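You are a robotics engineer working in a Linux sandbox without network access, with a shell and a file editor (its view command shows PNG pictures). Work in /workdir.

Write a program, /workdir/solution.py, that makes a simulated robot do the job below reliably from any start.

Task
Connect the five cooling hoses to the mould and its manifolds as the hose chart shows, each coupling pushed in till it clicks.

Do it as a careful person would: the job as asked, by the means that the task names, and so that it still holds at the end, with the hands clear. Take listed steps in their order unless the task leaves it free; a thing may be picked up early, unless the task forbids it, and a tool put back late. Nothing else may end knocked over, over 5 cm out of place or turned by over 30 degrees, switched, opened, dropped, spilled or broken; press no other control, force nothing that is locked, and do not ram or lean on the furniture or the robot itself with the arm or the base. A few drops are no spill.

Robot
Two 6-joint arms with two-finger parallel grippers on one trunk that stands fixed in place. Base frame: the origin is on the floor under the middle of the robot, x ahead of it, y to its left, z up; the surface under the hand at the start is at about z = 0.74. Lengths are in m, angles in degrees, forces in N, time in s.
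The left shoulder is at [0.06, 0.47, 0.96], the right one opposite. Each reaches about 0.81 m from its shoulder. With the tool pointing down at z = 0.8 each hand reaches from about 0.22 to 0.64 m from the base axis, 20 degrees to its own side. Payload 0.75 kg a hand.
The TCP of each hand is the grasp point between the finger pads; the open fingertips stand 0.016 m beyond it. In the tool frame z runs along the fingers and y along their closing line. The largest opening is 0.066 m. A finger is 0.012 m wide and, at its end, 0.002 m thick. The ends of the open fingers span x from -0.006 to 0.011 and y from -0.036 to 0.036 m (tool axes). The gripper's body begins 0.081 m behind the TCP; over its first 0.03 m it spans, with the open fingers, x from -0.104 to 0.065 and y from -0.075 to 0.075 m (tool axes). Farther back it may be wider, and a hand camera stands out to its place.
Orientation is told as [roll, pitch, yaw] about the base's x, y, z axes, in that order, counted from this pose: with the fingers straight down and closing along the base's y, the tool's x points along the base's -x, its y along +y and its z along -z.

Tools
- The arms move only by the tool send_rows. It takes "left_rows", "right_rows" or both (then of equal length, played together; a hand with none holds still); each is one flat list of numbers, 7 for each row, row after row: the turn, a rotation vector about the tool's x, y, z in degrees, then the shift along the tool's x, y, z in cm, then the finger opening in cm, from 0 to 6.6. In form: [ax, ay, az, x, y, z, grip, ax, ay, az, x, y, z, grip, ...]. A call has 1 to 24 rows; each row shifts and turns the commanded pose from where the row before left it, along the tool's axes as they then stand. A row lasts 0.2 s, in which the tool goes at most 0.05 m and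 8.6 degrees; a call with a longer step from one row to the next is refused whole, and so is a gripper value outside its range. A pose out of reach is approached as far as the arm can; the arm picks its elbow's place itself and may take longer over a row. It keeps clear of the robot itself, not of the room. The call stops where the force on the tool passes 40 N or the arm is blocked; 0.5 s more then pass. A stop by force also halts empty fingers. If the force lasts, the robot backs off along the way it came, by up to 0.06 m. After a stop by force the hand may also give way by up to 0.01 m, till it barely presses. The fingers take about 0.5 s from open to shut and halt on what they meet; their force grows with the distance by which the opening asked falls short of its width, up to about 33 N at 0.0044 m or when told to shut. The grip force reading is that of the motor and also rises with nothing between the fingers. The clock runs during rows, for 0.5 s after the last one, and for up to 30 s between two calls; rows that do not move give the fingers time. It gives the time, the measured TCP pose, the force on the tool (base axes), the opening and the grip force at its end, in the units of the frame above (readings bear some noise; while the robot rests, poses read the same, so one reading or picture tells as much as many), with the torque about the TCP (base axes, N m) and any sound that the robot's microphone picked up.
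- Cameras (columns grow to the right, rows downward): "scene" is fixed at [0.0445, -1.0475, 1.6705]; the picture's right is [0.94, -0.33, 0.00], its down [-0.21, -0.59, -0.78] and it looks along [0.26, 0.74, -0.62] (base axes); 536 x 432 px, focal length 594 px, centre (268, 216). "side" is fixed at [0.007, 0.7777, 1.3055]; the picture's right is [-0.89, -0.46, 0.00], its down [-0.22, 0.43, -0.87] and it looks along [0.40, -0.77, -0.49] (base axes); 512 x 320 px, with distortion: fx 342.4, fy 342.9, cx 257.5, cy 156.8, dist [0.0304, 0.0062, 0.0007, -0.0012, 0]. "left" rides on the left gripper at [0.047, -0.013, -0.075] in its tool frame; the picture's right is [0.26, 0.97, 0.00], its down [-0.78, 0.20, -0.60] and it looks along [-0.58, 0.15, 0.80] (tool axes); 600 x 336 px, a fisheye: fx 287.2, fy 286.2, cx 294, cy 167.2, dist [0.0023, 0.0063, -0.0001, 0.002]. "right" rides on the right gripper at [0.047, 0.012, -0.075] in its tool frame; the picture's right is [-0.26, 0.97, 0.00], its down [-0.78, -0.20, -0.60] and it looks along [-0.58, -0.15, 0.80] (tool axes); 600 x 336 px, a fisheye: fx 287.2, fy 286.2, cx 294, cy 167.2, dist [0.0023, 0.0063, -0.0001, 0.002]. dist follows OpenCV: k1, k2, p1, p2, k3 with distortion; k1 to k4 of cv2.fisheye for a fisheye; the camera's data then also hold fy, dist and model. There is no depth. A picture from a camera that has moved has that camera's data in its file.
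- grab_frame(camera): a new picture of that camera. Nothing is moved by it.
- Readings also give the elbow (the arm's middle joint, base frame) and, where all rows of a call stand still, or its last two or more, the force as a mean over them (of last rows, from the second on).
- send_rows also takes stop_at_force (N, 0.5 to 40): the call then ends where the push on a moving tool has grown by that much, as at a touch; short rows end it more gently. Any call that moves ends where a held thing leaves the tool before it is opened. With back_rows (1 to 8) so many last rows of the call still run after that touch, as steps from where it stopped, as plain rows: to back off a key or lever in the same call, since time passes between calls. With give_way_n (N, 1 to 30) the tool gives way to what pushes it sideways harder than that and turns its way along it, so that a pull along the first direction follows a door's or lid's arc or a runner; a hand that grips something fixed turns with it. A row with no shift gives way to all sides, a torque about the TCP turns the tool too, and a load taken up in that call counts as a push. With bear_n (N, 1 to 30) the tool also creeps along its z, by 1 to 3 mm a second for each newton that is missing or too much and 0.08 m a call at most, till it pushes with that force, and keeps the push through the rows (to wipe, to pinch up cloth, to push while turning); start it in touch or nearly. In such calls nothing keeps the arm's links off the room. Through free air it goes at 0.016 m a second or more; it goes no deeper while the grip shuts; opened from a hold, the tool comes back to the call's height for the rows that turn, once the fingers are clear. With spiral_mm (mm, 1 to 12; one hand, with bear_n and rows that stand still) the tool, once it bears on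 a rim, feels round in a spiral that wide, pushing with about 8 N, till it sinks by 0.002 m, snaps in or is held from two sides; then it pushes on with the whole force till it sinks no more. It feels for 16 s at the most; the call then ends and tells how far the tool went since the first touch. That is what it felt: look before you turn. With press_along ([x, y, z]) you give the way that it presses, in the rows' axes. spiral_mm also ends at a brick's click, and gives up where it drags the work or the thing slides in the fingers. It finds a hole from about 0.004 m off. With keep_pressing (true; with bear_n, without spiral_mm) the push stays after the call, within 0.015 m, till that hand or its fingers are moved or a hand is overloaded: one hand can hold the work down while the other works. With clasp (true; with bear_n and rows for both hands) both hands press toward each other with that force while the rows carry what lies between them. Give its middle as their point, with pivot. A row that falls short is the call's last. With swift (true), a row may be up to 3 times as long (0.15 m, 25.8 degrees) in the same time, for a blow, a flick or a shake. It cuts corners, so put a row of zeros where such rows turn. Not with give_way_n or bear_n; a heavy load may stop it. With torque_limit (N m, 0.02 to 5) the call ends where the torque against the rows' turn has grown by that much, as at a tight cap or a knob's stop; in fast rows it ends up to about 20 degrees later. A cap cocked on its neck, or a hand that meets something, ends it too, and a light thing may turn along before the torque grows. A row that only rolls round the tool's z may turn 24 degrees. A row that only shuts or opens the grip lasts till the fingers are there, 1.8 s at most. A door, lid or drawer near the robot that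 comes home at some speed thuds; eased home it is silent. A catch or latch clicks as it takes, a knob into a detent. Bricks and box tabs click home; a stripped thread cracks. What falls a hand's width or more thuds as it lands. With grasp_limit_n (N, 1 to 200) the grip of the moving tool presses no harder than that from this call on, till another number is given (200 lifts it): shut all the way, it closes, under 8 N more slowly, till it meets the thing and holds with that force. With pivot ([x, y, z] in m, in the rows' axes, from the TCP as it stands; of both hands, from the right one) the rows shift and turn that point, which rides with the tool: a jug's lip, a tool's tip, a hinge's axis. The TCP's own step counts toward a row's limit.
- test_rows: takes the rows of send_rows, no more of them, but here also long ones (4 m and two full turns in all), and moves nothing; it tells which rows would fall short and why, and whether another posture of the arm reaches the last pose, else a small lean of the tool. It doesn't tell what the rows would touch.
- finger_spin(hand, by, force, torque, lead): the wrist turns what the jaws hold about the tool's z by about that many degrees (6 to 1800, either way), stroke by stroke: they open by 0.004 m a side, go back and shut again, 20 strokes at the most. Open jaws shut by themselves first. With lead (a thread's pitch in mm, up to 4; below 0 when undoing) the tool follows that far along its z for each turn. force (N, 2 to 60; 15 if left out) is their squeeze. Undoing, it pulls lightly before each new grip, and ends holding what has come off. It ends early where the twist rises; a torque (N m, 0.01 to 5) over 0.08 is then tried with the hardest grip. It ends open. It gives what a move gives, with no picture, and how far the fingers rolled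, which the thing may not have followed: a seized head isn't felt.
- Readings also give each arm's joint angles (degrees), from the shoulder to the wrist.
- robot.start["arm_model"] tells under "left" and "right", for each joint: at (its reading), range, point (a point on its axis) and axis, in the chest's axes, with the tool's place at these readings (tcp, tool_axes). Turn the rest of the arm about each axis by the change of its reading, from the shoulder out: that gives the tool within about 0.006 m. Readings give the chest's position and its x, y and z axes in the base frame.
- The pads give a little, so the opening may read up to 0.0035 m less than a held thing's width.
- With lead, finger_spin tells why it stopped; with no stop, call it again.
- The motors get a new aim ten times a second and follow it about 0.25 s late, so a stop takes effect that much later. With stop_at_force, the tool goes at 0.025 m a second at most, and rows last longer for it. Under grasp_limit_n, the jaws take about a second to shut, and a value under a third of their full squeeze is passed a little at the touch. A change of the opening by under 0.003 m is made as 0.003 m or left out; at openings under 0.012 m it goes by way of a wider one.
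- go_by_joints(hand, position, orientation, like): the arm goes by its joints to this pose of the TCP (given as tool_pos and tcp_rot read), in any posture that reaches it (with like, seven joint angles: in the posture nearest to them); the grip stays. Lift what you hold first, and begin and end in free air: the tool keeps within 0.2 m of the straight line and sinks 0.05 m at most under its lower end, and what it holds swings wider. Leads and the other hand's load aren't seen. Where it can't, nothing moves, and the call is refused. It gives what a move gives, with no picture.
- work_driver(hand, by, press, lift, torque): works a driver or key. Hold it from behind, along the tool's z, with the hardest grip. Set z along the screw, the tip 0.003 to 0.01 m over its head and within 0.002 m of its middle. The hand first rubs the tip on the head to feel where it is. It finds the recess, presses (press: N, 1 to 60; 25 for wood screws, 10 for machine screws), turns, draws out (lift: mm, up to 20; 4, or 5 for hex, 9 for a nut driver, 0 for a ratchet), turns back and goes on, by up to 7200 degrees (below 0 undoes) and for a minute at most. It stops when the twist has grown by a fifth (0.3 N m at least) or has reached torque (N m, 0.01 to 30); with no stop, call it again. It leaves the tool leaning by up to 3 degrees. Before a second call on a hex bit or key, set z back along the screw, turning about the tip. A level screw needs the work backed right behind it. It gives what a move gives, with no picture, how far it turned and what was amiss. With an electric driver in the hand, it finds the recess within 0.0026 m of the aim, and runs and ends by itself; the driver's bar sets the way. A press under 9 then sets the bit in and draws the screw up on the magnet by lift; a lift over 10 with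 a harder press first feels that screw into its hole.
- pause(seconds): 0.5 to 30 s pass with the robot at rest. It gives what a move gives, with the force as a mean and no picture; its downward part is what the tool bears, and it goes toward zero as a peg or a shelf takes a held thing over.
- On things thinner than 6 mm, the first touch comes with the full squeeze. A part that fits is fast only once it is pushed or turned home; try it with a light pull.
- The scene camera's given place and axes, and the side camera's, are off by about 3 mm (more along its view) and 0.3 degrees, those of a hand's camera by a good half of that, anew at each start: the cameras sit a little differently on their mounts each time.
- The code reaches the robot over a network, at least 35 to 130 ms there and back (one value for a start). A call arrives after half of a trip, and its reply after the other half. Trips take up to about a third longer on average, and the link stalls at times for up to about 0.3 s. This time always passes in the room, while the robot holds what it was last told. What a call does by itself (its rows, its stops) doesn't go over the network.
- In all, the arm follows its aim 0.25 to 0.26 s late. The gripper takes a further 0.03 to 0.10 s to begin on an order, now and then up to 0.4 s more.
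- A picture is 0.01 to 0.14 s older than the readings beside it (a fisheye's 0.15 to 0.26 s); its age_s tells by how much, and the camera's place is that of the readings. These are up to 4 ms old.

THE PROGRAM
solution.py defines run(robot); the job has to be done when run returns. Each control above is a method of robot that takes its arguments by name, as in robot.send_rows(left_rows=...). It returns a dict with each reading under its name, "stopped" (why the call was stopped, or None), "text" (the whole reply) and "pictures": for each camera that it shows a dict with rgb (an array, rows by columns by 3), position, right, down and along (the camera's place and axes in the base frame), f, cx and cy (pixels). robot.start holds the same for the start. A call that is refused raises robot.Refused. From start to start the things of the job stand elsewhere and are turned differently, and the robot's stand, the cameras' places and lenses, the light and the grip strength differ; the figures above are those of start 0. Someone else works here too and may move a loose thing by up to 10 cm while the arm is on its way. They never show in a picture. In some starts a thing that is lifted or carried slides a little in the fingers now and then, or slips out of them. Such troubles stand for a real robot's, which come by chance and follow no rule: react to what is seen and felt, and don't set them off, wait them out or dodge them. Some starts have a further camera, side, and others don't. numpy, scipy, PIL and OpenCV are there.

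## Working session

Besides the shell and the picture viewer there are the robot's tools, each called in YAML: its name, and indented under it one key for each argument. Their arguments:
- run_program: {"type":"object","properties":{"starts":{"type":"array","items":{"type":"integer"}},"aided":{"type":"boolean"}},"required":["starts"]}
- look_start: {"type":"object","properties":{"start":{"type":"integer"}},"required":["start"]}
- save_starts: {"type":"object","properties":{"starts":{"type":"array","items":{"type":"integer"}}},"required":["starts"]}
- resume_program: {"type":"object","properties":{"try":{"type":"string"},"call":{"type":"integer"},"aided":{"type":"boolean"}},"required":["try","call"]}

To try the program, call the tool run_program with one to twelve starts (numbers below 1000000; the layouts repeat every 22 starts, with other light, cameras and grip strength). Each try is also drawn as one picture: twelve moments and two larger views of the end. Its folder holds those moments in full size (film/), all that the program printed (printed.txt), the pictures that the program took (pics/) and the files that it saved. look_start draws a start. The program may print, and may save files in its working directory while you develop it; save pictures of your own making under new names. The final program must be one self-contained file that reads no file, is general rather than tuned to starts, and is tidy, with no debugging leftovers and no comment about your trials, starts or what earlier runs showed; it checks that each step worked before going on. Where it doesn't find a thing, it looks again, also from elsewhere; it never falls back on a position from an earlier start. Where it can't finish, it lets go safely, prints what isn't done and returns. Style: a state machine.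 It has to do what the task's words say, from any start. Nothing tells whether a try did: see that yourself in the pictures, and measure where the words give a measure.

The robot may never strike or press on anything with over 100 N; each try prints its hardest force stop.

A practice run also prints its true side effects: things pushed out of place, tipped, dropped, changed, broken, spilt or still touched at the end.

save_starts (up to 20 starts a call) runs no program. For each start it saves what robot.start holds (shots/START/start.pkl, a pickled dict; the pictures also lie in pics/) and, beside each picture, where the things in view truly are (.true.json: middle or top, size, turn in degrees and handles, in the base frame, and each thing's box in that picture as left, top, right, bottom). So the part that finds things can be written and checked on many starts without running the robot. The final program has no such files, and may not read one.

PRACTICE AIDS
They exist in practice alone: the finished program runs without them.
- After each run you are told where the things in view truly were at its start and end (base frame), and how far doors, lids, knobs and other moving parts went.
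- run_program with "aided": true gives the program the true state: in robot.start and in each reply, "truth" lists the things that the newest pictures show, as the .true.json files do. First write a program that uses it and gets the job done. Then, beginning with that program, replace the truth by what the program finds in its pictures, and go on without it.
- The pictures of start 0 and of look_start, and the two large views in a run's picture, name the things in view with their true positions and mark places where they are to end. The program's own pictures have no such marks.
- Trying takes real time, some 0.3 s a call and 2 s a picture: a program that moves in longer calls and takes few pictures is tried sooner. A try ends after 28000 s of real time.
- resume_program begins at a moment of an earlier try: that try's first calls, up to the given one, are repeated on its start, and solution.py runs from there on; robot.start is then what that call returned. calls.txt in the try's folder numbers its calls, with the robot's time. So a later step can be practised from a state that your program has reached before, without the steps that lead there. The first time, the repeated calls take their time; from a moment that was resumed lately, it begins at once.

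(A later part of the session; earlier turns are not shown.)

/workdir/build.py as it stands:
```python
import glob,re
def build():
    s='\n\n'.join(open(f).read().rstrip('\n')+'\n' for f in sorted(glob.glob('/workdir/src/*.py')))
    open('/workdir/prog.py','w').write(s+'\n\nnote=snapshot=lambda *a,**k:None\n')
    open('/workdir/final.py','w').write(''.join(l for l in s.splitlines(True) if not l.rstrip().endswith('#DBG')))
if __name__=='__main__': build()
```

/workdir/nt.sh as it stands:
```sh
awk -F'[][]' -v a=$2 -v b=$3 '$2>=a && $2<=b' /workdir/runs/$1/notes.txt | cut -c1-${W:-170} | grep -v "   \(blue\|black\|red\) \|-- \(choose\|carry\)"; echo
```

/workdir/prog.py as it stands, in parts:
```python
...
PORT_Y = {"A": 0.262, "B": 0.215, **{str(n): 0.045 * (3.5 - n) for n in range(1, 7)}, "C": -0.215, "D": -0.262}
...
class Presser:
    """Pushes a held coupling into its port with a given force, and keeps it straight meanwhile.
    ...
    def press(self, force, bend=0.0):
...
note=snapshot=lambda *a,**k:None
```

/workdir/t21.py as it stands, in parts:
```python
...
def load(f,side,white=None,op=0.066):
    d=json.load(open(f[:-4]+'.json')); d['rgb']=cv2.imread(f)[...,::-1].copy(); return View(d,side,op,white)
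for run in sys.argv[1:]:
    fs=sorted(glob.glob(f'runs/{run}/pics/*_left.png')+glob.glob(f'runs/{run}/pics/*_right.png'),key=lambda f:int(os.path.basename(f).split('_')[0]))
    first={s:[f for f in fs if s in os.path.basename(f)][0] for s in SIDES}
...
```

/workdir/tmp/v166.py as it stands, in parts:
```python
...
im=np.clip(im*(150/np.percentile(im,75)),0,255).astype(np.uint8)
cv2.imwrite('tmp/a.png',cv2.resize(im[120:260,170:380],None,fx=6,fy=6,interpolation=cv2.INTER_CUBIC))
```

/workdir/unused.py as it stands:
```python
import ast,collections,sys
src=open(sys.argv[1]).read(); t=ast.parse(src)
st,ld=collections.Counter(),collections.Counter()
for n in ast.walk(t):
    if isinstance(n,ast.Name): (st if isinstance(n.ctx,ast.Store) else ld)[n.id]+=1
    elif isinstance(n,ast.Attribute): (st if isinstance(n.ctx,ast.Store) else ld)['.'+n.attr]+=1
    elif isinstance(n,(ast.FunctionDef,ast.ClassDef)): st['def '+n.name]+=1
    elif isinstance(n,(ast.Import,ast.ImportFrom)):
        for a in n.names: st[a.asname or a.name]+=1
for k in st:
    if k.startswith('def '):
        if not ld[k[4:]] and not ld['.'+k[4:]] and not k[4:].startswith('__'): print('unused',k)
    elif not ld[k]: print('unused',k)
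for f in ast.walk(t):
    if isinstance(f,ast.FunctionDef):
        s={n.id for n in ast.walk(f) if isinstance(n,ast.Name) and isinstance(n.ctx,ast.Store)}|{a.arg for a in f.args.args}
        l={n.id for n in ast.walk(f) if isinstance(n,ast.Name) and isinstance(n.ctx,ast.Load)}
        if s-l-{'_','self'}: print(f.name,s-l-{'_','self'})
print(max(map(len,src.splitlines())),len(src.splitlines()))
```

```bash
cd /workdir && cp final_v4.py solution.py; grep -n "Setback\|move \|snap" runs/041_start163/notes.txt | cut -c1-200; W=130 ./nt.sh 041_start163 600 700 | grep "press\|-- "
```

```text
68:[579] PRINT Setback: the coupling did not click
81:[596] move right red [-105.8 -302.7    8. ] 4 {'lean': 31, 'roll': 0, 'place': -0.006, 'opening': 0.034} roll 8 cost 3.28 None
115:[628]   press 25/16.8 [19.8 -0.2  1.4] [-16.7  -7.8  -3.5] snap  b0.8 [-0.3  0.4]
131:[643] move right red [ -97.1 -244.6    8. ] C {'lean': 25, 'roll': 0, 'place': -0.01, 'opening': 0.0235} roll 0 cost 0.90 None
166:[676]   press 22/0.0 [15.9 -1.8  0.8] [-18.7   4.1   1.6] snap  b0.4 [-0.1  0.2]
[600] -- pick
[606] -- aim
[617] -- push
[618]   press 4/0.0 [ 3.  -0.4  1.5] [-12.1 -10.9   2.5]   b0.0 [-0.6 -0.3]
[619]   press 8/0.0 [ 5.2 -0.1  1.1] [-14.9 -11.    3.6]   b0.0 [-0.3 -0.2]
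[620]   press 12/0.0 [ 9.4 -0.4  1. ] [-19.2 -10.1   4.7]   b0.0 [ 0.  -0.2]
[621]   press 14/2.1 [10.7 -0.4  1.2] [-21.1  -9.1   7.3]   b0.0 [-0.4 -0.2]
[622]   press 16/4.4 [11.8  0.   0.2] [-14.9   1.4   7.2]   b0.0 [-0.3 -0. ]
[623]   press 18/7.2 [11.9 -0.  -0. ] [-29.3 -19.2   8.8]   b0.0 [-0.4 -0.1]
[624]   press 18/7.2 [13.6  0.2 -0.7] [-16.7   0.4   6.9]   b0.4 [-0.4 -0.2]
[625]   press 20/10.0 [13.5  0.  -0.6] [-21.9 -10.9   4.6]   b0.4 [-0.5 -0.2]
[626]   press 22/13.2 [13.7 -0.  -0.6] [-23.8 -12.    3. ]   b0.4 [-0.5 -0.3]
[627]   press 23/13.8 [15.1  0.4 -0.2] [-18.6  -4.9  -0.8]   b0.8 [-0.6 -0.1]
[628]   press 25/16.8 [19.8 -0.2  1.4] [-16.7  -7.8  -3.5] snap  b0.8 [-0.3  0.4]
[629]   press 20/11.0 [20.1 -0.2  1. ] [-31.1 -24.1   0.2]   b0.0 [ 0.  -0.2]
[630]   press 10/0.0 [20.4  0.1  0.4] [-25.8 -17.1   4.6]   b0.0 [ 0.1 -0.4]
[631]   press 0/0.0 [19.9  1.1  0.4] [1.1 5.9 3. ]   b0.0 [-0.1 -0. ]
[632]   press -6/-0.0 [19.4  1.5  0.4] [16.9 14.5 -5.2]   b0.0 [0.4 0.4]
[633]   press 0/0.0 [19.4  0.9  0.4] [-3.6 -5.8 -1.1]   b0.0 [ 0.4 -0.2]
[634]   press 13/2.0 [20.3 -0.3  0.4] [-30.2 -18.8   5.8]   b0.0 [-0.1 -0.3]
[635]   press 0/0.0 [20.   1.   0.7] [ 4.9 11.2  1.3]   b0.0 [-0.2  0.4]
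[635] -- let_go
[637] -- survey
[643] -- approach
[649] -- pick
[658] -- aim
[668] -- push
[669]   press 4/0.0 [ 3.  -0.1  0.6] [-6.1 -1.3  1.8]   b0.0 [ 0.3 -0. ]
[670]   press 8/0.0 [ 4.8 -0.1  0.6] [-13.7  -3.5   0.2]   b0.0 [ 0.8 -0.1]
[671]   press 12/0.0 [ 8.9 -0.8  1.2] [-13.7  -2.7   1.2]   b0.0 [0.3 0. ]
[672]   press 16/0.0 [10.1 -1.   0.9] [-20.7  -2.8   2.8]   b0.0 [ 0.3 -0.1]
[673]   press 18/0.0 [10.9 -1.3  1. ] [-18.4   1.    5.8]   b0.0 [-0.2 -0.1]
[674]   press 20/0.0 [11.3 -1.4  0.5] [-24.4  -1.    4.2]   b0.0 [-0.1 -0. ]
[675]   press 22/0.0 [11.9 -1.6 -0.4] [-26.2  -0.7   4.2]   b0.0 [ 0.2 -0.2]
[676]   press 22/0.0 [15.9 -1.8  0.8] [-18.7   4.1   1.6] snap  b0.4 [-0.1  0.2]
[677]   press 20/0.0 [16.  -1.3  0.4] [-25.4  -1.2   3.8]   b0.0 [ 0.1 -0.1]
[678]   press 21/0.0 [16.2 -1.1  0.1] [-26.3  -1.1   6. ]   b0.6 [-0.3 -0.2]
[679]   press 10/0.0 [15.9 -0.6  0.2] [-12.7   0.1   5. ]   b0.0 [-0.3 -0.2]
[680]   press 0/0.0 [15.5  0.   0.3] [ 3.8  3.6 -1.6]   b0.0 [-0.3 -0.1]
[681]   press -6/-0.0 [15.2  0.3  0.5] [14.6  5.4 -5.7]   b0.0 [-0.1  0.4]
[682]   press 0/0.0 [15.3  0.1  0.3] [-1.4 -0.3 -1.6]   b0.0 [0.4 0.1]
[683]   press 13/0.0 [16.  -0.8  0.2] [-21.1  -4.6   2.2]   b0.0 [ 0.1 -0.2]
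[684]   press 0/0.0 [15.8  0.1  0.1] [2.  4.1 1.6]   b0.0 [-0.2 -0.2]
[684] -- let_go
[686] -- survey
[686] -- inspect
[699] -- finish
```

```bash
cd /workdir && cat > solution.py <<'E'
import sys; sys.path.insert(0,'/workdir'); import harness, prog
orig=prog.Presser.push_home
def weak(s):
    if s.hand.side=='right' and abs(s.mouth[1]-prog.PORT_Y['4'])<1e-6:
        s.press(4); s.press(8); s.press(0)
    else: orig(s)
prog.Presser.push_home=weak
def run(robot): harness.run(robot,resume=('039_start163',514))
E
```

```text
(no output)
```

resume_program:
  try: "039_start163"
  call: 514

```text
start 163: the program ran to its end; ended at 961 s after 230 calls; force stops 0; side effects: none; picture: runs/042_start163/film.png
truly, at the start (base frame, m): blue hose middle [0.358, 0.441, 0.745]; blue coupling middle [0.484, 0.457, 0.748], turned -111.0 degrees; blue coupling middle [0.44, 0.345, 0.748], turned -111.0 degrees; blue hose middle [0.313, 0.255, 0.745]; blue coupling middle [0.431, 0.3, 0.748], turned -97.0 degrees; blue coupling middle [0.415, 0.181, 0.748], turned -97.0 degrees; black hose middle [0.327, 0.05, 0.745]; black coupling middle [0.432, 0.12, 0.748], turned -85.0 degrees; black coupling middle [0.443, 0.0, 0.748], turned -85.0 degrees; red hose middle [0.349, -0.083, 0.745]; red coupling middle [0.471, -0.05, 0.748], turned -103.0 degrees; red coupling middle [0.443, -0.167, 0.748], turned -103.0 degrees; red hose middle [0.359, -0.332, 0.745]; red coupling middle [0.477, -0.288, 0.748], turned -98.0 degrees; red coupling middle [0.46, -0.407, 0.748], turned -98.0 degrees
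truly, at the end (base frame, m): blue hose middle [0.404, 0.237, 0.773]; blue coupling middle [0.513, 0.312, 0.79], turned -90.0 degrees; blue coupling middle [0.513, 0.163, 0.79], turned -90.0 degrees; blue hose middle [0.409, 0.169, 0.772]; blue coupling middle [0.513, 0.265, 0.79], turned -90.0 degrees; blue coupling middle [0.513, 0.073, 0.789], turned -90.0 degrees; black hose middle [0.406, 0.05, 0.766]; black coupling middle [0.513, 0.118, 0.79], turned -90.0 degrees; black coupling middle [0.513, -0.017, 0.79], turned -90.0 degrees; red hose middle [0.404, -0.137, 0.775]; red coupling middle [0.513, -0.062, 0.79], turned -90.0 degrees; red coupling middle [0.513, -0.212, 0.79], turned -90.0 degrees; red hose middle [0.409, -0.07, 0.772]; red coupling middle [0.513, 0.027, 0.79], turned -89.0 degrees; red coupling middle [0.513, -0.165, 0.79], turned -90.0 degrees
[549] Setback: the coupling did not click
[622] Setback: the coupling did not click
[744] All five hoses are connected.
real 180 s
```

```bash
cd /workdir && cp final_v4.py solution.py; grep -n "Setback\|move \|snap\|loose" runs/042_start163/notes.txt | cut -c1-220
```

```text
38:[549] PRINT Setback: the coupling did not click
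44:[566] loose red(-105,-302,10|-5|0.80) red(-115,-263,7|54|0.72)
51:[566] move right red [-105.1 -301.6    8. ] 4 {'lean': 25, 'roll': 0, 'place': -0.002, 'opening': 0.034} roll 16 cost 3.32 None
111:[622] PRINT Setback: the coupling did not click
117:[637] loose red(-103,-233,8|-33|0.86) red(-97,-24,8|4|0.83)
124:[637] move right red [-103.5 -233.3    8. ] C {'lean': 25, 'roll': 0, 'place': -0.006, 'opening': 0.034} roll 0 cost 0.34 None
158:[674]   press 20/0.0 [15.6 -1.1  0.7] [-15.    3.2   1.1] snap  b0.4 [-0.3  0.2]
169:[694] loose red(-97,-20,8|20|0.82)
176:[694] move left red [-97.  -20.2   8. ] 4 {'lean': 25, 'roll': 0, 'place': -0.006, 'opening': 0.034} roll -8 cost 1.01 None
207:[722]   press 21/4.5 [14.6 -0.4  0.6] [-18.7   5.   -0.3] snap  b0.8 [0.6 0.1]
```

```bash
cd /workdir && python3 build.py && python3 unused.py final.py; cp final.py final_v5.py && rm -rf src_v5 && cp -r src src_v5 && cp final.py solution.py && diff final_v4.py solution.py; grep -c "DBG\|note(\|snapshot" solution.py
```

```text
unused LOCAL_SPREAD
unused LOCAL_RANGE
unused _
unused PLAY
unused SAG
unused STIFFNESS
unused LEANS
unused LONGEST_LEAD
unused BASE
unused OFFSET
unused GIVE
unused SEAT
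unused LOCAL
156 1735
1174c1174
<         self.hands, self.approaches, self.setbacks = hands, {}, []
---
>         self.hands, self.approaches, self.setbacks, self.failed_pushes = hands, {}, [], []
1206c1206
<         """The cheapest move of this end toward each of the ports."""
---
>         """The cheapest move of this end toward each of the ports. What has failed before costs more."""
1214c1214,1215
<                     move = Move(cost + (2.0 if roll is None else further), hose, end, port, hand, grip, roll)
---
>                     failures = sum(p == port and (roll is None or side == hand.side) for side, p in self.failed_pushes)
>                     move = Move(cost + (2.0 if roll is None else further) + 0.5 * failures, hose, end, port, hand, grip, roll)
1394a1396,1400
>     def take_up_play(self):
>         """Sets a latched coupling back against its stop after a pull."""
>         self.press(13)
>         self.press(0)
> 
1655a1662
>                 presser.take_up_play()
1661a1669
>         self.planner.failed_pushes.append((hand.side, port))
0
```

run_program:
  starts: [220,221,222,223,224,225,226,227,228,229,230,231]

```text
start 220: the program ran to its end; ended at 768 s after 590 calls; force stops 0; side effects: none; picture: runs/043_start220/film.png
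truly, at the start (base frame, m): blue hose middle [0.402, 0.433, 0.745]; blue coupling middle [0.528, 0.422, 0.748], turned -123.0 degrees; blue coupling middle [0.463, 0.322, 0.748], turned -123.0 degrees; blue hose middle [0.323, 0.094, 0.745]; blue coupling middle [0.439, 0.144, 0.748], turned -95.0 degrees; blue coupling middle [0.428, 0.025, 0.748], turned -95.0 degrees; black hose middle [0.297, 0.005, 0.748]; black coupling middle [0.414, 0.054, 0.748], turned -93.0 degrees; black coupling middle [0.404, -0.058, 0.748], turned -93.0 degrees; red hose middle [0.319, -0.171, 0.745]; red coupling middle [0.437, -0.126, 0.748], turned -97.0 degrees; red coupling middle [0.421, -0.245, 0.748], turned -97.0 degrees; red hose middle [0.372, -0.422, 0.745]; red coupling middle [0.474, -0.347, 0.748], turned -82.0 degrees; red coupling middle [0.49, -0.466, 0.748], turned -82.0 degrees
truly, at the end (base frame, m): blue hose middle [0.405, 0.187, 0.774]; blue coupling middle [0.513, 0.262, 0.79], turned -90.0 degrees; blue coupling middle [0.513, 0.113, 0.79], turned -90.0 degrees; blue hose middle [0.409, 0.119, 0.771]; blue coupling middle [0.513, 0.215, 0.79], turned -90.0 degrees; blue coupling middle [0.513, 0.022, 0.79], turned -90.0 degrees; black hose middle [0.405, 0.001, 0.772]; black coupling middle [0.513, 0.067, 0.79], turned -90.0 degrees; black coupling middle [0.513, -0.067, 0.79], turned -90.0 degrees; red hose middle [0.408, -0.118, 0.774]; red coupling middle [0.513, -0.022, 0.79], turned -90.0 degrees; red coupling middle [0.513, -0.215, 0.79], turned -91.0 degrees; red hose middle [0.404, -0.187, 0.776]; red coupling middle [0.513, -0.113, 0.79], turned -90.0 degrees; red coupling middle [0.513, -0.262, 0.79], turned -90.0 degrees
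All five hoses are connected.

start 221: the program ran to its end; ended at 1005 s after 759 calls; force stops 1, the hardest at 40 N; side effects: none; picture: runs/043_start221/film.png
truly, at the start (base frame, m): blue hose middle [0.266, 0.319, 0.747]; blue coupling middle [0.384, 0.333, 0.748], turned -115.0 degrees; blue coupling middle [0.359, 0.234, 0.749], turned -105.0 degrees; blue hose middle [0.369, 0.228, 0.745]; blue coupling middle [0.481, 0.288, 0.748], turned -88.0 degrees; blue coupling middle [0.481, 0.168, 0.748], turned -92.0 degrees; black hose middle [0.344, 0.053, 0.746]; black coupling middle [0.471, 0.113, 0.748], turned -115.0 degrees; black coupling middle [0.421, 0.003, 0.748], turned -114.0 degrees; red hose middle [0.257, -0.054, 0.748]; red coupling middle [0.347, 0.037, 0.749], turned -70.0 degrees; red coupling middle [0.377, -0.072, 0.748], turned -70.0 degrees; red hose middle [0.402, -0.301, 0.745]; red coupling middle [0.528, -0.317, 0.748], turned -125.0 degrees; red coupling middle [0.458, -0.414, 0.748], turned -125.0 degrees
truly, at the end (base frame, m): blue hose middle [0.408, 0.167, 0.777]; blue coupling middle [0.513, 0.265, 0.79], turned -89.0 degrees; blue coupling middle [0.513, 0.073, 0.79], turned -90.0 degrees; blue hose middle [0.405, 0.237, 0.77]; blue coupling middle [0.513, 0.312, 0.79], turned -90.0 degrees; blue coupling middle [0.513, 0.163, 0.789], turned -90.0 degrees; black hose middle [0.423, 0.008, 0.77]; black coupling middle [0.513, 0.117, 0.79], turned -90.0 degrees; black coupling middle [0.513, -0.017, 0.79], turned -91.0 degrees; red hose middle [0.405, -0.139, 0.773]; red coupling middle [0.513, -0.063, 0.79], turned -90.0 degrees; red coupling middle [0.513, -0.212, 0.789], turned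 -89.0 degrees; red hose middle [0.409, -0.068, 0.772]; red coupling middle [0.513, 0.027, 0.79], turned -90.0 degrees; red coupling middle [0.513, -0.165, 0.79], turned -90.0 degrees
Setback: the coupling did not click
All five hoses are connected.

start 222: the program ran to its end; ended at 885 s after 688 calls; force stops 0; side effects: none; picture: runs/043_start222/film.png
truly, at the start (base frame, m): blue hose middle [0.396, 0.465, 0.745]; blue coupling middle [0.471, 0.567, 0.748], turned -65.0 degrees; blue coupling middle [0.521, 0.457, 0.748], turned -63.0 degrees; blue hose middle [0.316, 0.356, 0.745]; blue coupling middle [0.427, 0.305, 0.748], turned -141.0 degrees; blue coupling middle [0.363, 0.251, 0.748], turned -126.0 degrees; black hose middle [0.258, 0.143, 0.745]; black coupling middle [0.379, 0.182, 0.748], turned -97.0 degrees; black coupling middle [0.359, 0.083, 0.748], turned -91.0 degrees; red hose middle [0.293, -0.005, 0.745]; red coupling middle [0.421, -0.016, 0.748], turned -122.0 degrees; red coupling middle [0.352, -0.114, 0.748], turned -123.0 degrees; red hose middle [0.293, -0.29, 0.745]; red coupling middle [0.353, -0.179, 0.748], turned -57.0 degrees; red coupling middle [0.419, -0.28, 0.748], turned -57.0 degrees
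truly, at the end (base frame, m): blue hose middle [0.354, 0.287, 0.776]; blue coupling middle [0.463, 0.362, 0.79], turned -91.0 degrees; blue coupling middle [0.463, 0.212, 0.79], turned -90.0 degrees; blue hose middle [0.358, 0.218, 0.775]; blue coupling middle [0.463, 0.315, 0.79], turned -90.0 degrees; blue coupling middle [0.463, 0.123, 0.79], turned -90.0 degrees; black hose middle [0.355, 0.101, 0.769]; black coupling middle [0.463, 0.168, 0.79], turned -90.0 degrees; black coupling middle [0.463, 0.032, 0.79], turned -90.0 degrees; red hose middle [0.358, -0.019, 0.775]; red coupling middle [0.463, 0.077, 0.79], turned -89.0 degrees; red coupling middle [0.463, -0.115, 0.79], turned -90.0 degrees; red hose middle [0.354, -0.087, 0.776]; red coupling middle [0.463, -0.013, 0.79], turned -89.0 degrees; red coupling middle [0.463, -0.162, 0.79], turned -90.0 degrees
All five hoses are connected.

start 223: the program ran to its end; ended at 817 s after 615 calls; force stops 0; side effects: none; picture: runs/043_start223/film.png
truly, at the start (base frame, m): blue hose middle [0.458, 0.494, 0.745]; blue coupling middle [0.579, 0.529, 0.748], turned -102.0 degrees; blue coupling middle [0.554, 0.412, 0.748], turned -102.0 degrees; blue hose middle [0.314, 0.288, 0.745]; blue coupling middle [0.44, 0.278, 0.748], turned -123.0 degrees; blue coupling middle [0.375, 0.177, 0.748], turned -123.0 degrees; black hose middle [0.351, 0.057, 0.745]; black coupling middle [0.464, 0.115, 0.748], turned -91.0 degrees; black coupling middle [0.461, -0.004, 0.748], turned -91.0 degrees; red hose middle [0.296, -0.033, 0.748]; red coupling middle [0.399, 0.04, 0.748], turned -79.0 degrees; red coupling middle [0.414, -0.071, 0.748], turned -80.0 degrees; red hose middle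 [0.322, -0.234, 0.745]; red coupling middle [0.448, -0.248, 0.748], turned -124.0 degrees; red coupling middle [0.381, -0.347, 0.748], turned -124.0 degrees
truly, at the end (base frame, m): blue hose middle [0.404, 0.237, 0.778]; blue coupling middle [0.513, 0.312, 0.79], turned -90.0 degrees; blue coupling middle [0.513, 0.162, 0.79], turned -90.0 degrees; blue hose middle [0.408, 0.169, 0.775]; blue coupling middle [0.513, 0.265, 0.79], turned -90.0 degrees; blue coupling middle [0.513, 0.073, 0.789], turned -90.0 degrees; black hose middle [0.405, 0.05, 0.769]; black coupling middle [0.513, 0.117, 0.79], turned -90.0 degrees; black coupling middle [0.513, -0.018, 0.79], turned -90.0 degrees; red hose middle [0.409, -0.068, 0.774]; red coupling middle [0.513, 0.027, 0.79], turned -90.0 degrees; red coupling middle [0.513, -0.165, 0.79], turned -90.0 degrees; red hose middle [0.404, -0.137, 0.776]; red coupling middle [0.513, -0.063, 0.79], turned -90.0 degrees; red coupling middle [0.513, -0.212, 0.79], turned -90.0 degrees
All five hoses are connected.

start 224: the program ran to its end; ended at 785 s after 591 calls; force stops 0; side effects: none; picture: runs/043_start224/film.png
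truly, at the start (base frame, m): blue hose middle [0.351, 0.381, 0.745]; blue coupling middle [0.444, 0.467, 0.748], turned -75.0 degrees; blue coupling middle [0.474, 0.351, 0.748], turned -75.0 degrees; blue hose middle [0.318, 0.095, 0.745]; blue coupling middle [0.413, 0.179, 0.748], turned -76.0 degrees; blue coupling middle [0.441, 0.062, 0.748], turned -76.0 degrees; black hose middle [0.329, -0.067, 0.748]; black coupling middle [0.43, 0.006, 0.748], turned -80.0 degrees; black coupling middle [0.448, -0.108, 0.748], turned -82.0 degrees; red hose middle [0.29, -0.078, 0.745]; red coupling middle [0.404, -0.05, 0.748], turned -108.0 degrees; red coupling middle [0.391, -0.162, 0.748], turned -105.0 degrees; red hose middle [0.33, -0.296, 0.745]; red coupling middle [0.455, -0.281, 0.748], turned -112.0 degrees; red coupling middle [0.411, -0.393, 0.748], turned -112.0 degrees
truly, at the end (base frame, m): blue hose middle [0.405, 0.237, 0.775]; blue coupling middle [0.513, 0.312, 0.79], turned -90.0 degrees; blue coupling middle [0.513, 0.163, 0.79], turned -90.0 degrees; blue hose middle [0.409, 0.169, 0.772]; blue coupling middle [0.513, 0.265, 0.79], turned -90.0 degrees; blue coupling middle [0.513, 0.073, 0.79], turned -90.0 degrees; black hose middle [0.403, 0.051, 0.776]; black coupling middle [0.513, 0.118, 0.79], turned -90.0 degrees; black coupling middle [0.513, -0.017, 0.79], turned -90.0 degrees; red hose middle [0.41, -0.068, 0.77]; red coupling middle [0.513, 0.028, 0.79], turned -90.0 degrees; red coupling middle [0.513, -0.165, 0.79], turned -90.0 degrees; red hose middle [0.405, -0.137, 0.773]; red coupling middle [0.513, -0.062, 0.79], turned -90.0 degrees; red coupling middle [0.513, -0.212, 0.79], turned -90.0 degrees
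All five hoses are connected.

start 225: the program ran to its end; ended at 909 s after 671 calls; force stops 1, the hardest at 40 N; side effects: none; picture: runs/043_start225/film.png
truly, at the start (base frame, m): blue hose middle [0.271, 0.231, 0.745]; blue coupling middle [0.385, 0.27, 0.748], turned -100.0 degrees; blue coupling middle [0.38, 0.176, 0.748], turned -88.0 degrees; blue hose middle [0.301, 0.02, 0.745]; blue coupling middle [0.416, 0.072, 0.748], turned -94.0 degrees; blue coupling middle [0.409, -0.045, 0.748], turned -93.0 degrees; black hose middle [0.351, 0.1, 0.748]; black coupling middle [0.483, 0.119, 0.748], turned -104.0 degrees; black coupling middle [0.429, 0.007, 0.748], turned -109.0 degrees; red hose middle [0.316, -0.219, 0.745]; red coupling middle [0.418, -0.143, 0.748], turned -82.0 degrees; red coupling middle [0.435, -0.262, 0.748], turned -82.0 degrees; red hose middle [0.371, -0.438, 0.745]; red coupling middle [0.488, -0.391, 0.748], turned -97.0 degrees; red coupling middle [0.474, -0.511, 0.748], turned -97.0 degrees
truly, at the end (base frame, m): blue hose middle [0.405, 0.137, 0.773]; blue coupling middle [0.513, 0.212, 0.79], turned -90.0 degrees; blue coupling middle [0.513, 0.062, 0.79], turned -90.0 degrees; blue hose middle [0.409, 0.066, 0.77]; blue coupling middle [0.512, 0.164, 0.789], turned -89.0 degrees; blue coupling middle [0.513, -0.027, 0.79], turned -91.0 degrees; black hose middle [0.405, -0.051, 0.771]; black coupling middle [0.513, 0.017, 0.79], turned -90.0 degrees; black coupling middle [0.513, -0.117, 0.79], turned -90.0 degrees; red hose middle [0.409, -0.169, 0.771]; red coupling middle [0.513, -0.073, 0.79], turned -90.0 degrees; red coupling middle [0.513, -0.265, 0.79], turned -90.0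 degrees; red hose middle [0.405, -0.237, 0.773]; red coupling middle [0.513, -0.163, 0.79], turned -90.0 degrees; red coupling middle [0.513, -0.312, 0.79], turned -90.0 degrees
Setback: the fingers did not close on one coupling
All five hoses are connected.

start 226: the program ran to its end; ended at 1137 s after 821 calls; force stops 3, the hardest at 40 N; side effects: none; picture: runs/043_start226/film.png
truly, at the start (base frame, m): blue hose middle [0.467, 0.471, 0.745]; blue coupling middle [0.59, 0.497, 0.748], turned -107.0 degrees; blue coupling middle [0.556, 0.382, 0.748], turned -107.0 degrees; blue hose middle [0.354, 0.141, 0.745]; blue coupling middle [0.468, 0.195, 0.748], turned -92.0 degrees; blue coupling middle [0.463, 0.075, 0.748], turned -94.0 degrees; black hose middle [0.35, 0.107, 0.748]; black coupling middle [0.472, 0.12, 0.748], turned -114.0 degrees; black coupling middle [0.432, 0.007, 0.748], turned -114.0 degrees; red hose middle [0.342, -0.075, 0.745]; red coupling middle [0.467, -0.055, 0.748], turned -109.0 degrees; red coupling middle [0.427, -0.168, 0.748], turned -109.0 degrees; red hose middle [0.44, -0.304, 0.745]; red coupling middle [0.566, -0.304, 0.748], turned -118.0 degrees; red coupling middle [0.509, -0.41, 0.748], turned -118.0 degrees
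truly, at the end (base frame, m): blue hose middle [0.405, 0.237, 0.774]; blue coupling middle [0.513, 0.312, 0.79], turned -90.0 degrees; blue coupling middle [0.513, 0.162, 0.79], turned -90.0 degrees; blue hose middle [0.409, 0.168, 0.771]; blue coupling middle [0.513, 0.265, 0.79], turned -90.0 degrees; blue coupling middle [0.513, 0.073, 0.79], turned -90.0 degrees; black hose middle [0.404, 0.05, 0.772]; black coupling middle [0.513, 0.117, 0.79], turned -90.0 degrees; black coupling middle [0.513, -0.018, 0.79], turned -90.0 degrees; red hose middle [0.404, -0.14, 0.773]; red coupling middle [0.513, -0.063, 0.79], turned -88.0 degrees; red coupling middle [0.513, -0.212, 0.789], turned -89.0 degrees; red hose middle [0.409, -0.067, 0.773]; red coupling middle [0.513, 0.027, 0.79], turned -90.0 degrees; red coupling middle [0.513, -0.165, 0.79], turned -90.0 degrees
Setback: the coupling did not click
All five hoses are connected.

start 227: the program ran to its end; ended at 783 s after 607 calls; force stops 0; side effects: none; picture: runs/043_start227/film.png
truly, at the start (base frame, m): blue hose middle [0.356, 0.434, 0.745]; blue coupling middle [0.435, 0.533, 0.748], turned -67.0 degrees; blue coupling middle [0.482, 0.423, 0.748], turned -67.0 degrees; blue hose middle [0.295, 0.165, 0.745]; blue coupling middle [0.41, 0.216, 0.748], turned -94.0 degrees; blue coupling middle [0.402, 0.096, 0.748], turned -95.0 degrees; black hose middle [0.301, 0.136, 0.748]; black coupling middle [0.428, 0.166, 0.748], turned -102.0 degrees; black coupling middle [0.391, 0.056, 0.748], turned -101.0 degrees; red hose middle [0.342, -0.043, 0.745]; red coupling middle [0.468, -0.028, 0.748], turned -112.0 degrees; red coupling middle [0.424, -0.139, 0.748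], turned -112.0 degrees; red hose middle [0.359, -0.32, 0.745]; red coupling middle [0.412, -0.205, 0.748], turned -53.0 degrees; red coupling middle [0.484, -0.301, 0.748], turned -53.0 degrees
truly, at the end (base frame, m): blue hose middle [0.405, 0.287, 0.774]; blue coupling middle [0.513, 0.362, 0.79], turned -90.0 degrees; blue coupling middle [0.513, 0.212, 0.79], turned -90.0 degrees; blue hose middle [0.409, 0.217, 0.771]; blue coupling middle [0.513, 0.315, 0.79], turned -89.0 degrees; blue coupling middle [0.513, 0.123, 0.79], turned -90.0 degrees; black hose middle [0.404, 0.101, 0.772]; black coupling middle [0.513, 0.168, 0.79], turned -90.0 degrees; black coupling middle [0.513, 0.032, 0.79], turned -90.0 degrees; red hose middle [0.408, -0.019, 0.775]; red coupling middle [0.513, 0.077, 0.79], turned -90.0 degrees; red coupling middle [0.513, -0.115, 0.79], turned -90.0 degrees; red hose middle [0.404, -0.086, 0.777]; red coupling middle [0.513, -0.012, 0.79], turned -90.0 degrees; red coupling middle [0.513, -0.162, 0.79], turned -90.0 degrees
All five hoses are connected.

start 228: the program ran to its end; ended at 840 s after 617 calls; force stops 0; side effects: none; picture: runs/043_start228/film.png
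truly, at the start (base frame, m): blue hose middle [0.352, 0.396, 0.748]; blue coupling middle [0.418, 0.497, 0.748], turned -62.0 degrees; blue coupling middle [0.477, 0.41, 0.748], turned -59.0 degrees; blue hose middle [0.348, 0.281, 0.748]; blue coupling middle [0.465, 0.32, 0.748], turned -99.0 degrees; blue coupling middle [0.453, 0.211, 0.748], turned -99.0 degrees; black hose middle [0.359, 0.163, 0.745]; black coupling middle [0.432, 0.268, 0.748], turned -60.0 degrees; black coupling middle [0.484, 0.161, 0.748], turned -63.0 degrees; red hose middle [0.339, 0.034, 0.745]; red coupling middle [0.462, 0.076, 0.748], turned -97.0 degrees; red coupling middle [0.437, -0.041, 0.748], turned -99.0 degrees; red hose middle [0.33, -0.258, 0.745]; red coupling middle [0.454, -0.235, 0.748], turned -108.0 degrees; red coupling middle [0.418, -0.349, 0.748], turned -108.0 degrees
truly, at the end (base frame, m): blue hose middle [0.404, 0.287, 0.777]; blue coupling middle [0.513, 0.362, 0.79], turned -90.0 degrees; blue coupling middle [0.513, 0.212, 0.79], turned -90.0 degrees; blue hose middle [0.408, 0.218, 0.775]; blue coupling middle [0.513, 0.315, 0.79], turned -89.0 degrees; blue coupling middle [0.513, 0.123, 0.79], turned -90.0 degrees; black hose middle [0.404, 0.099, 0.772]; black coupling middle [0.513, 0.167, 0.79], turned -90.0 degrees; black coupling middle [0.513, 0.032, 0.79], turned -90.0 degrees; red hose middle [0.409, -0.019, 0.771]; red coupling middle [0.513, 0.077, 0.79], turned -90.0 degrees; red coupling middle [0.513, -0.115, 0.79], turned -90.0 degrees; red hose middle [0.405, -0.087, 0.772]; red coupling middle [0.513, -0.013, 0.79], turned -90.0 degrees; red coupling middle [0.513, -0.162, 0.79], turned -90.0 degrees
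All five hoses are connected.

start 229: the program ran to its end; ended at 829 s after 653 calls; force stops 1, the hardest at 40 N; side effects: none; picture: runs/043_start229/film.png
truly, at the start (base frame, m): blue hose middle [0.359, 0.441, 0.745]; blue coupling middle [0.484, 0.456, 0.748], turned -112.0 degrees; blue coupling middle [0.44, 0.345, 0.748], turned -112.0 degrees; blue hose middle [0.313, 0.255, 0.745]; blue coupling middle [0.431, 0.3, 0.748], turned -98.0 degrees; blue coupling middle [0.415, 0.181, 0.748], turned -98.0 degrees; black hose middle [0.327, 0.05, 0.745]; black coupling middle [0.432, 0.12, 0.748], turned -85.0 degrees; black coupling middle [0.443, 0.0, 0.748], turned -85.0 degrees; red hose middle [0.349, -0.083, 0.745]; red coupling middle [0.471, -0.05, 0.748], turned -103.0 degrees; red coupling middle [0.443, -0.167, 0.748], turned -103.0 degrees; red hose middle [0.358, -0.332, 0.745]; red coupling middle [0.477, -0.288, 0.748], turned -98.0 degrees; red coupling middle [0.46, -0.407, 0.748], turned -98.0 degrees
truly, at the end (base frame, m): blue hose middle [0.404, 0.236, 0.775]; blue coupling middle [0.513, 0.312, 0.79], turned -90.0 degrees; blue coupling middle [0.513, 0.162, 0.79], turned -89.0 degrees; blue hose middle [0.409, 0.168, 0.774]; blue coupling middle [0.513, 0.265, 0.79], turned -89.0 degrees; blue coupling middle [0.513, 0.073, 0.79], turned -90.0 degrees; black hose middle [0.405, 0.051, 0.768]; black coupling middle [0.513, 0.118, 0.79], turned -90.0 degrees; black coupling middle [0.513, -0.017, 0.789], turned -90.0 degrees; red hose middle [0.405, -0.137, 0.773]; red coupling middle [0.513, -0.062, 0.79], turned -91.0 degrees; red coupling middle [0.513, -0.212, 0.79], turned -90.0 degrees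; red hose middle [0.409, -0.069, 0.771]; red coupling middle [0.513, 0.028, 0.79], turned -90.0 degrees; red coupling middle [0.513, -0.165, 0.789], turned -89.0 degrees
All five hoses are connected.

start 230: the program ran to its end; ended at 983 s after 741 calls; force stops 3, the hardest at 40 N; side effects: none; picture: runs/043_start230/film.png
truly, at the start (base frame, m): blue hose middle [0.309, 0.475, 0.748]; blue coupling middle [0.398, 0.496, 0.749], turned 120.0 degrees; blue coupling middle [0.402, 0.416, 0.748], turned 40.0 degrees; blue hose middle [0.341, 0.278, 0.745]; blue coupling middle [0.467, 0.3, 0.748], turned -107.0 degrees; blue coupling middle [0.427, 0.187, 0.748], turned -109.0 degrees; black hose middle [0.325, 0.15, 0.745]; black coupling middle [0.451, 0.13, 0.748], turned -127.0 degrees; black coupling middle [0.376, 0.036, 0.748], turned -128.0 degrees; red hose middle [0.329, -0.163, 0.745]; red coupling middle [0.421, -0.076, 0.748], turned -75.0 degrees; red coupling middle [0.452, -0.192, 0.748], turned -75.0 degrees; red hose middle [0.401, -0.355, 0.745]; red coupling middle [0.465, -0.246, 0.748], turned -58.0 degrees; red coupling middle [0.528, -0.348, 0.748], turned -58.0 degrees
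truly, at the end (base frame, m): blue hose middle [0.437, 0.257, 0.806]; blue coupling middle [0.513, 0.163, 0.79], turned 88.0 degrees; blue coupling middle [0.513, 0.312, 0.79], turned -90.0 degrees; blue hose middle [0.409, 0.168, 0.773]; blue coupling middle [0.513, 0.265, 0.79], turned -89.0 degrees; blue coupling middle [0.513, 0.072, 0.79], turned -90.0 degrees; black hose middle [0.406, 0.05, 0.768]; black coupling middle [0.513, 0.118, 0.79], turned -90.0 degrees; black coupling middle [0.513, -0.018, 0.79], turned -90.0 degrees; red hose middle [0.409, -0.069, 0.774]; red coupling middle [0.513, 0.027, 0.79], turned -90.0 degrees; red coupling middle [0.513, -0.165, 0.79], turned -90.0 degrees; red hose middle [0.404, -0.137, 0.775]; red coupling middle [0.513, -0.063, 0.79], turned -90.0 degrees; red coupling middle [0.513, -0.212, 0.79], turned -90.0 degrees
Setback: the coupling is no longer where it lay
All five hoses are connected.

start 231: the program ran to its end; ended at 807 s after 599 calls; force stops 0; side effects: none; picture: runs/043_start231/film.png
truly, at the start (base frame, m): blue hose middle [0.371, 0.423, 0.745]; blue coupling middle [0.448, 0.521, 0.748], turned -65.0 degrees; blue coupling middle [0.498, 0.412, 0.748], turned -65.0 degrees; blue hose middle [0.305, 0.248, 0.745]; blue coupling middle [0.379, 0.35, 0.748], turned -64.0 degrees; blue coupling middle [0.431, 0.242, 0.748], turned -64.0 degrees; black hose middle [0.329, 0.117, 0.745]; black coupling middle [0.449, 0.159, 0.748], turned -99.0 degrees; black coupling middle [0.43, 0.04, 0.748], turned -99.0 degrees; red hose middle [0.298, -0.066, 0.745]; red coupling middle [0.417, -0.022, 0.748], turned -98.0 degrees; red coupling middle [0.4, -0.141, 0.748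], turned -98.0 degrees; red hose middle [0.371, -0.331, 0.745]; red coupling middle [0.437, -0.223, 0.748], turned -60.0 degrees; red coupling middle [0.498, -0.327, 0.748], turned -60.0 degrees
truly, at the end (base frame, m): blue hose middle [0.404, 0.289, 0.775]; blue coupling middle [0.513, 0.362, 0.79], turned -90.0 degrees; blue coupling middle [0.513, 0.213, 0.79], turned -90.0 degrees; blue hose middle [0.409, 0.218, 0.774]; blue coupling middle [0.513, 0.315, 0.79], turned -90.0 degrees; blue coupling middle [0.513, 0.123, 0.79], turned -90.0 degrees; black hose middle [0.405, 0.1, 0.769]; black coupling middle [0.513, 0.168, 0.79], turned -90.0 degrees; black coupling middle [0.513, 0.032, 0.79], turned -89.0 degrees; red hose middle [0.408, -0.019, 0.775]; red coupling middle [0.513, 0.077, 0.79], turned -90.0 degrees; red coupling middle [0.513, -0.115, 0.79], turned -90.0 degrees; red hose middle [0.404, -0.087, 0.777]; red coupling middle [0.513, -0.012, 0.79], turned -90.0 degrees; red coupling middle [0.513, -0.162, 0.79], turned -90.0 degrees
All five hoses are connected.
```

View /workdir/runs/043_start230/film.png

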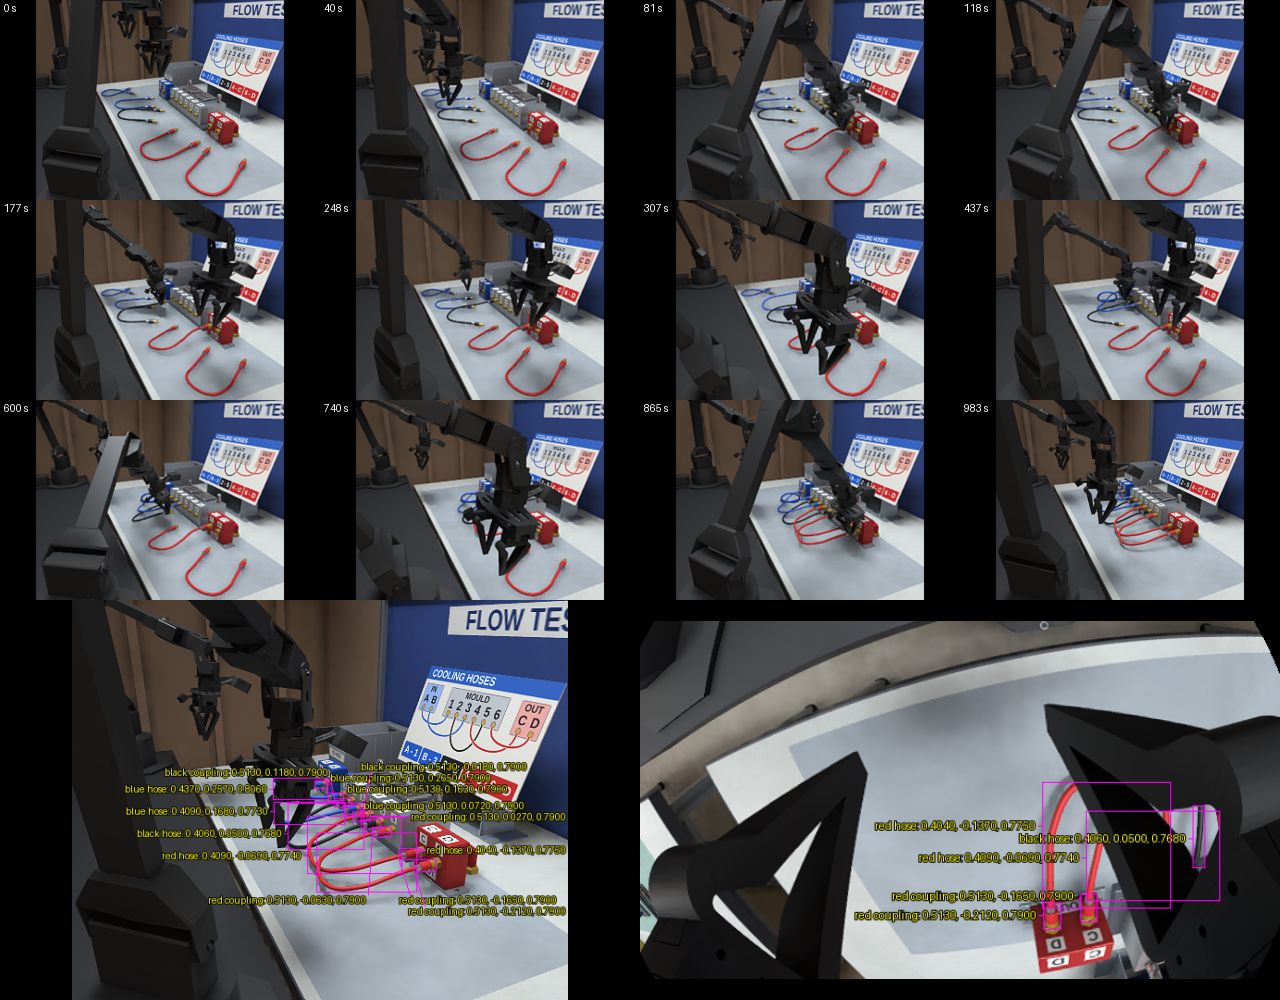

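```bash
cd /workdir && cat > lastpics.py <<'E'
# lastpics.py RUN:k ... : the k-th last hand picture of these runs
import sys,glob,os,cv2,numpy as np
T=[]
for a in sys.argv[1:]:
    run,k=a.split(':')
    fs=sorted(glob.glob(f'runs/{run}/pics/*_left.png')+glob.glob(f'runs/{run}/pics/*_right.png'),key=lambda f:int(os.path.basename(f).split('_')[0]))
    f=fs[-int(k)]; im=cv2.imread(f); im=np.clip(im*(150/np.percentile(im,75)),0,255).astype(np.uint8)
    cv2.putText(im,run[4:]+' '+os.path.basename(f)[:-4],(5,15),0,0.55,(0,255,0)); T.append(im)
while len(T)%2: T.append(0*T[0])
cv2.imwrite('tmp/a.png',np.vstack([np.hstack(T[k:k+2]) for k in range(0,len(T),2)]))
E
python3 lastpics.py 043_start230:1 043_start230:2 043_start230:3 043_start230:4 043_start230:5 043_start221:3; ls runs/043_start230/film
```

```text
00_0s.png
01_40s.png
02_81s.png
03_118s.png
04_177s.png
05_248s.png
06_307s.png
07_437s.png
08_600s.png
09_740s.png
10_865s.png
11_983s.png
```

View /workdir/tmp/a.png

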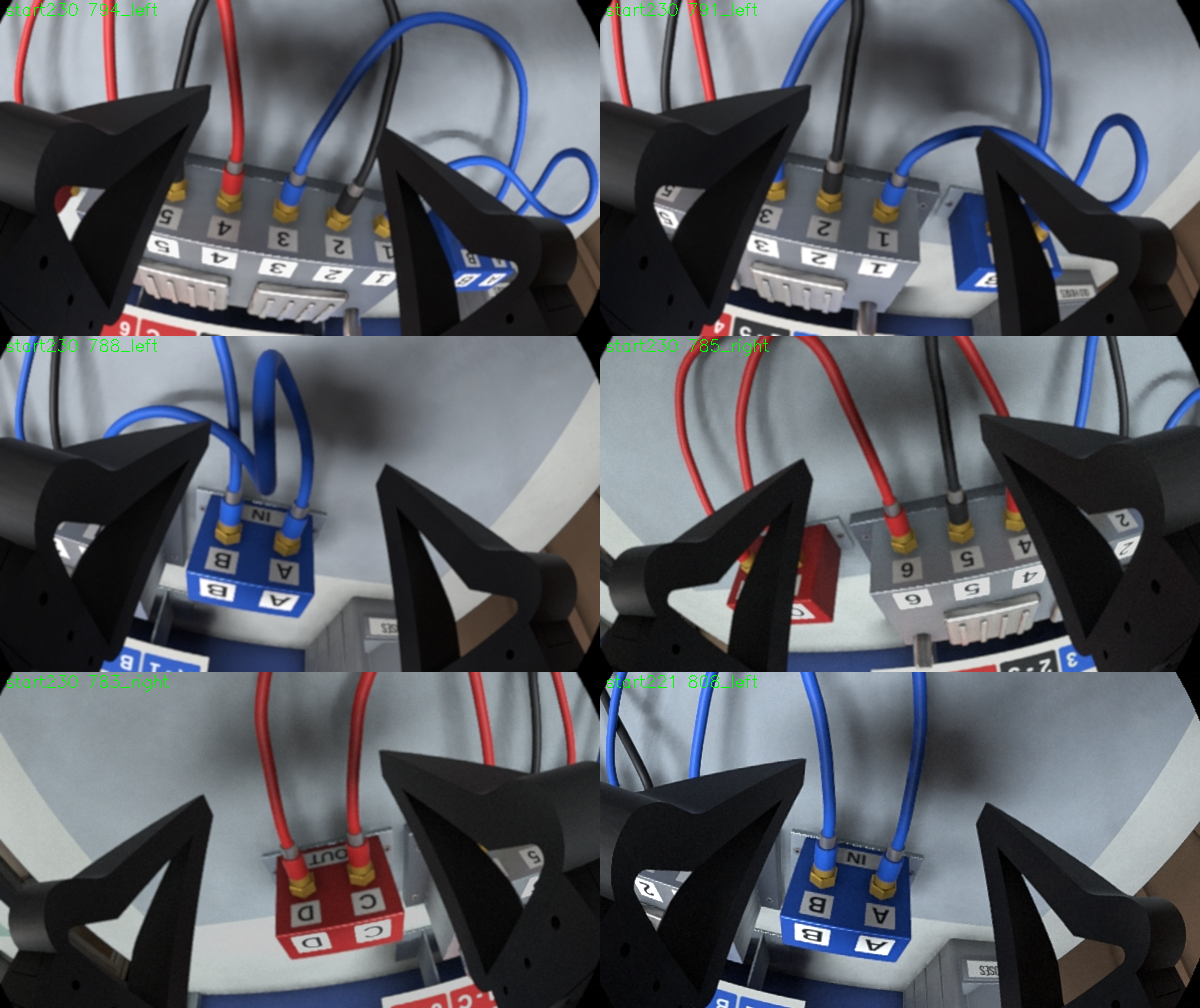

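```bash
cd /workdir && for d in runs/*; do n=${d##*start}; if [ $((n % 22)) = 10 ]; then echo -n "$d "; fi; done; echo; grep -h "move \|Setback" runs/031_start120/notes.txt | cut -c1-170; python3 - <<'E'
import glob,json,os
fs=sorted(glob.glob('runs/043_start230/pics/*_left.json'),key=lambda f:int(os.path.basename(f).split('_')[0]))
print(' '.join('%s(%.0f,%.0f,%.0f)'%(os.path.basename(f).split('_')[0],*(1e3*x for x in json.load(open(f))['position'])) for f in fs))
E
```

```text
runs/012_start10 runs/017_start32 runs/020_start54 runs/031_start120 runs/043_start230 
[33] move right red [ -83.7 -242.9    8. ] C {'lean': 17, 'roll': 0, 'place': -0.006, 'opening': 0.034} roll 0 cost 0.15 None
[92] move left black [-84.3  80.7   8. ] 2 {'lean': 17, 'roll': 0, 'place': -0.006, 'opening': 0.034} roll 0 cost 0.17 None
[154] move left blue [-69.1 249.9   8. ] B {'lean': 9, 'roll': 0, 'place': -0.006, 'opening': 0.034} roll 0 cost 0.26 None
[215] move left blue [-95.8 118.3   8. ] 3 {'lean': 17, 'roll': 0, 'place': -0.006, 'opening': 0.034} roll 0 cost 0.65 None
[280] move left blue [-138.7  444.3    8. ] 1 {'lean': 9, 'roll': 0, 'place': -0.006, 'opening': 0.034} roll 0 cost 0.38 None
[339] move left blue [-122.8  184.2   22.7] A {'lean': 17, 'roll': 0, 'place': -0.01, 'opening': 0.034} roll 0 cost 0.71 None
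[411] move right black [-141.7  -49.1    8. ] 5 {'lean': 25, 'roll': 8, 'place': -0.006, 'opening': 0.034} roll 8 cost 1.32 None
[464] move right red [-106.5 -111.8    8. ] 4 {'lean': 25, 'roll': 0, 'place': -0.006, 'opening': 0.034} roll 16 cost 1.45 None
[514] move right red [ -70.9 -296.4    8. ] 6 {'lean': 17, 'roll': 0, 'place': -0.006, 'opening': 0.034} roll 0 cost 0.73 None
[583] move right red [ -70.8 -308.3    8. ] D {'lean': 17, 'roll': 0, 'place': -0.006, 'opening': 0.034} roll 0 cost 0.10 None
000(297,225,1166) 003(295,258,958) 005(311,496,960) 024(201,557,1020) 027(201,458,1017) 029(204,354,1018) 033(206,251,1019) 036(207,146,1016) 040(206,41,1015) 129(201,559,1015) 131(199,458,1022) 133(203,357,1018) 135(201,251,1018) 138(205,144,1016) 140(206,44,1014) 145(383,168,871) 147(390,172,834) 154(397,120,854) 157(418,111,857) 160(427,108,859) 187(206,46,1021) 189(202,149,1022) 191(200,253,1021) 194(198,357,1020) 196(197,457,1019) 198(200,557,1015) 214(402,313,882) 216(404,310,848) 222(400,258,867) 226(426,255,866) 229(435,255,870) 254(205,44,1017) 256(203,148,1021) 258(202,254,1020) 260(200,355,1021) 262(199,456,1017) 264(202,556,1017) 284(374,171,846) 293(393,72,857) 297(419,68,858) 300(428,65,860) 325(205,48,1022) 327(201,151,1024) 329(202,255,1022) 332(198,356,1021) 334(200,456,1018) 336(201,557,1017) 351(347,459,886) 353(351,455,847) 359(403,159,864) 363(434,154,879) 366(444,154,879) 397(204,45,1022) 399(202,149,1022) 401(202,254,1022) 403(199,356,1020) 405(200,456,1017) 407(202,558,1016) 430(443,203,879) 434(198,353,1019) 436(203,252,1016) 438(202,148,1016) 440(207,42,1019) 553(199,356,1018) 555(203,255,1014) 557(204,147,1016) 559(208,43,1014) 610(202,354,1015) 612(203,252,1015) 614(206,147,1014) 616(209,42,1014) 669(200,353,1016) 671(204,255,1015) 674(205,149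,1012) 676(208,43,1012) 728(205,44,1015) 730(204,149,1015) 732(201,253,1019) 734(199,355,1017) 745(455,182,893) 747(458,180,852) 754(378,310,844) 757(402,307,846) 760(411,307,846) 788(363,282,938) 791(364,134,936) 794(364,44,937)
```

```bash
cd /workdir && cat > pics2.py <<'E'
# pics2.py RUN:name ...
import sys,glob,os,cv2,numpy as np
T=[]
for a in sys.argv[1:]:
    run,k=a.split(':')
    f=[f for f in glob.glob(f'runs/{run}/pics/{k}_*.png') if 'left' in f or 'right' in f][0]
    im=cv2.imread(f); im=np.clip(im*(150/np.percentile(im,75)),0,255).astype(np.uint8)
    cv2.putText(im,run[4:]+' '+os.path.basename(f)[:-4],(5,15),0,0.55,(0,255,0)); T.append(im)
while len(T)%2: T.append(0*T[0])
cv2.imwrite('tmp/a.png',np.vstack([np.hstack(T[k:k+2]) for k in range(0,len(T),2)]))
E
R=043_start230; python3 pics2.py $R:027 $R:334 $R:351 $R:401 $R:436 $R:734; python3 lastpics.py 031_start120:3 020_start54:3 >/dev/null; cp tmp/a.png tmp/b.png; python3 pics2.py $R:027 $R:334 $R:351 $R:401 $R:436 $R:734; python3 -c "
import cv2,numpy as np
cv2.imwrite('tmp/a.png',np.vstack([cv2.imread('tmp/a.png'),cv2.imread('tmp/b.png')]))"
```

```text
(no output)
```

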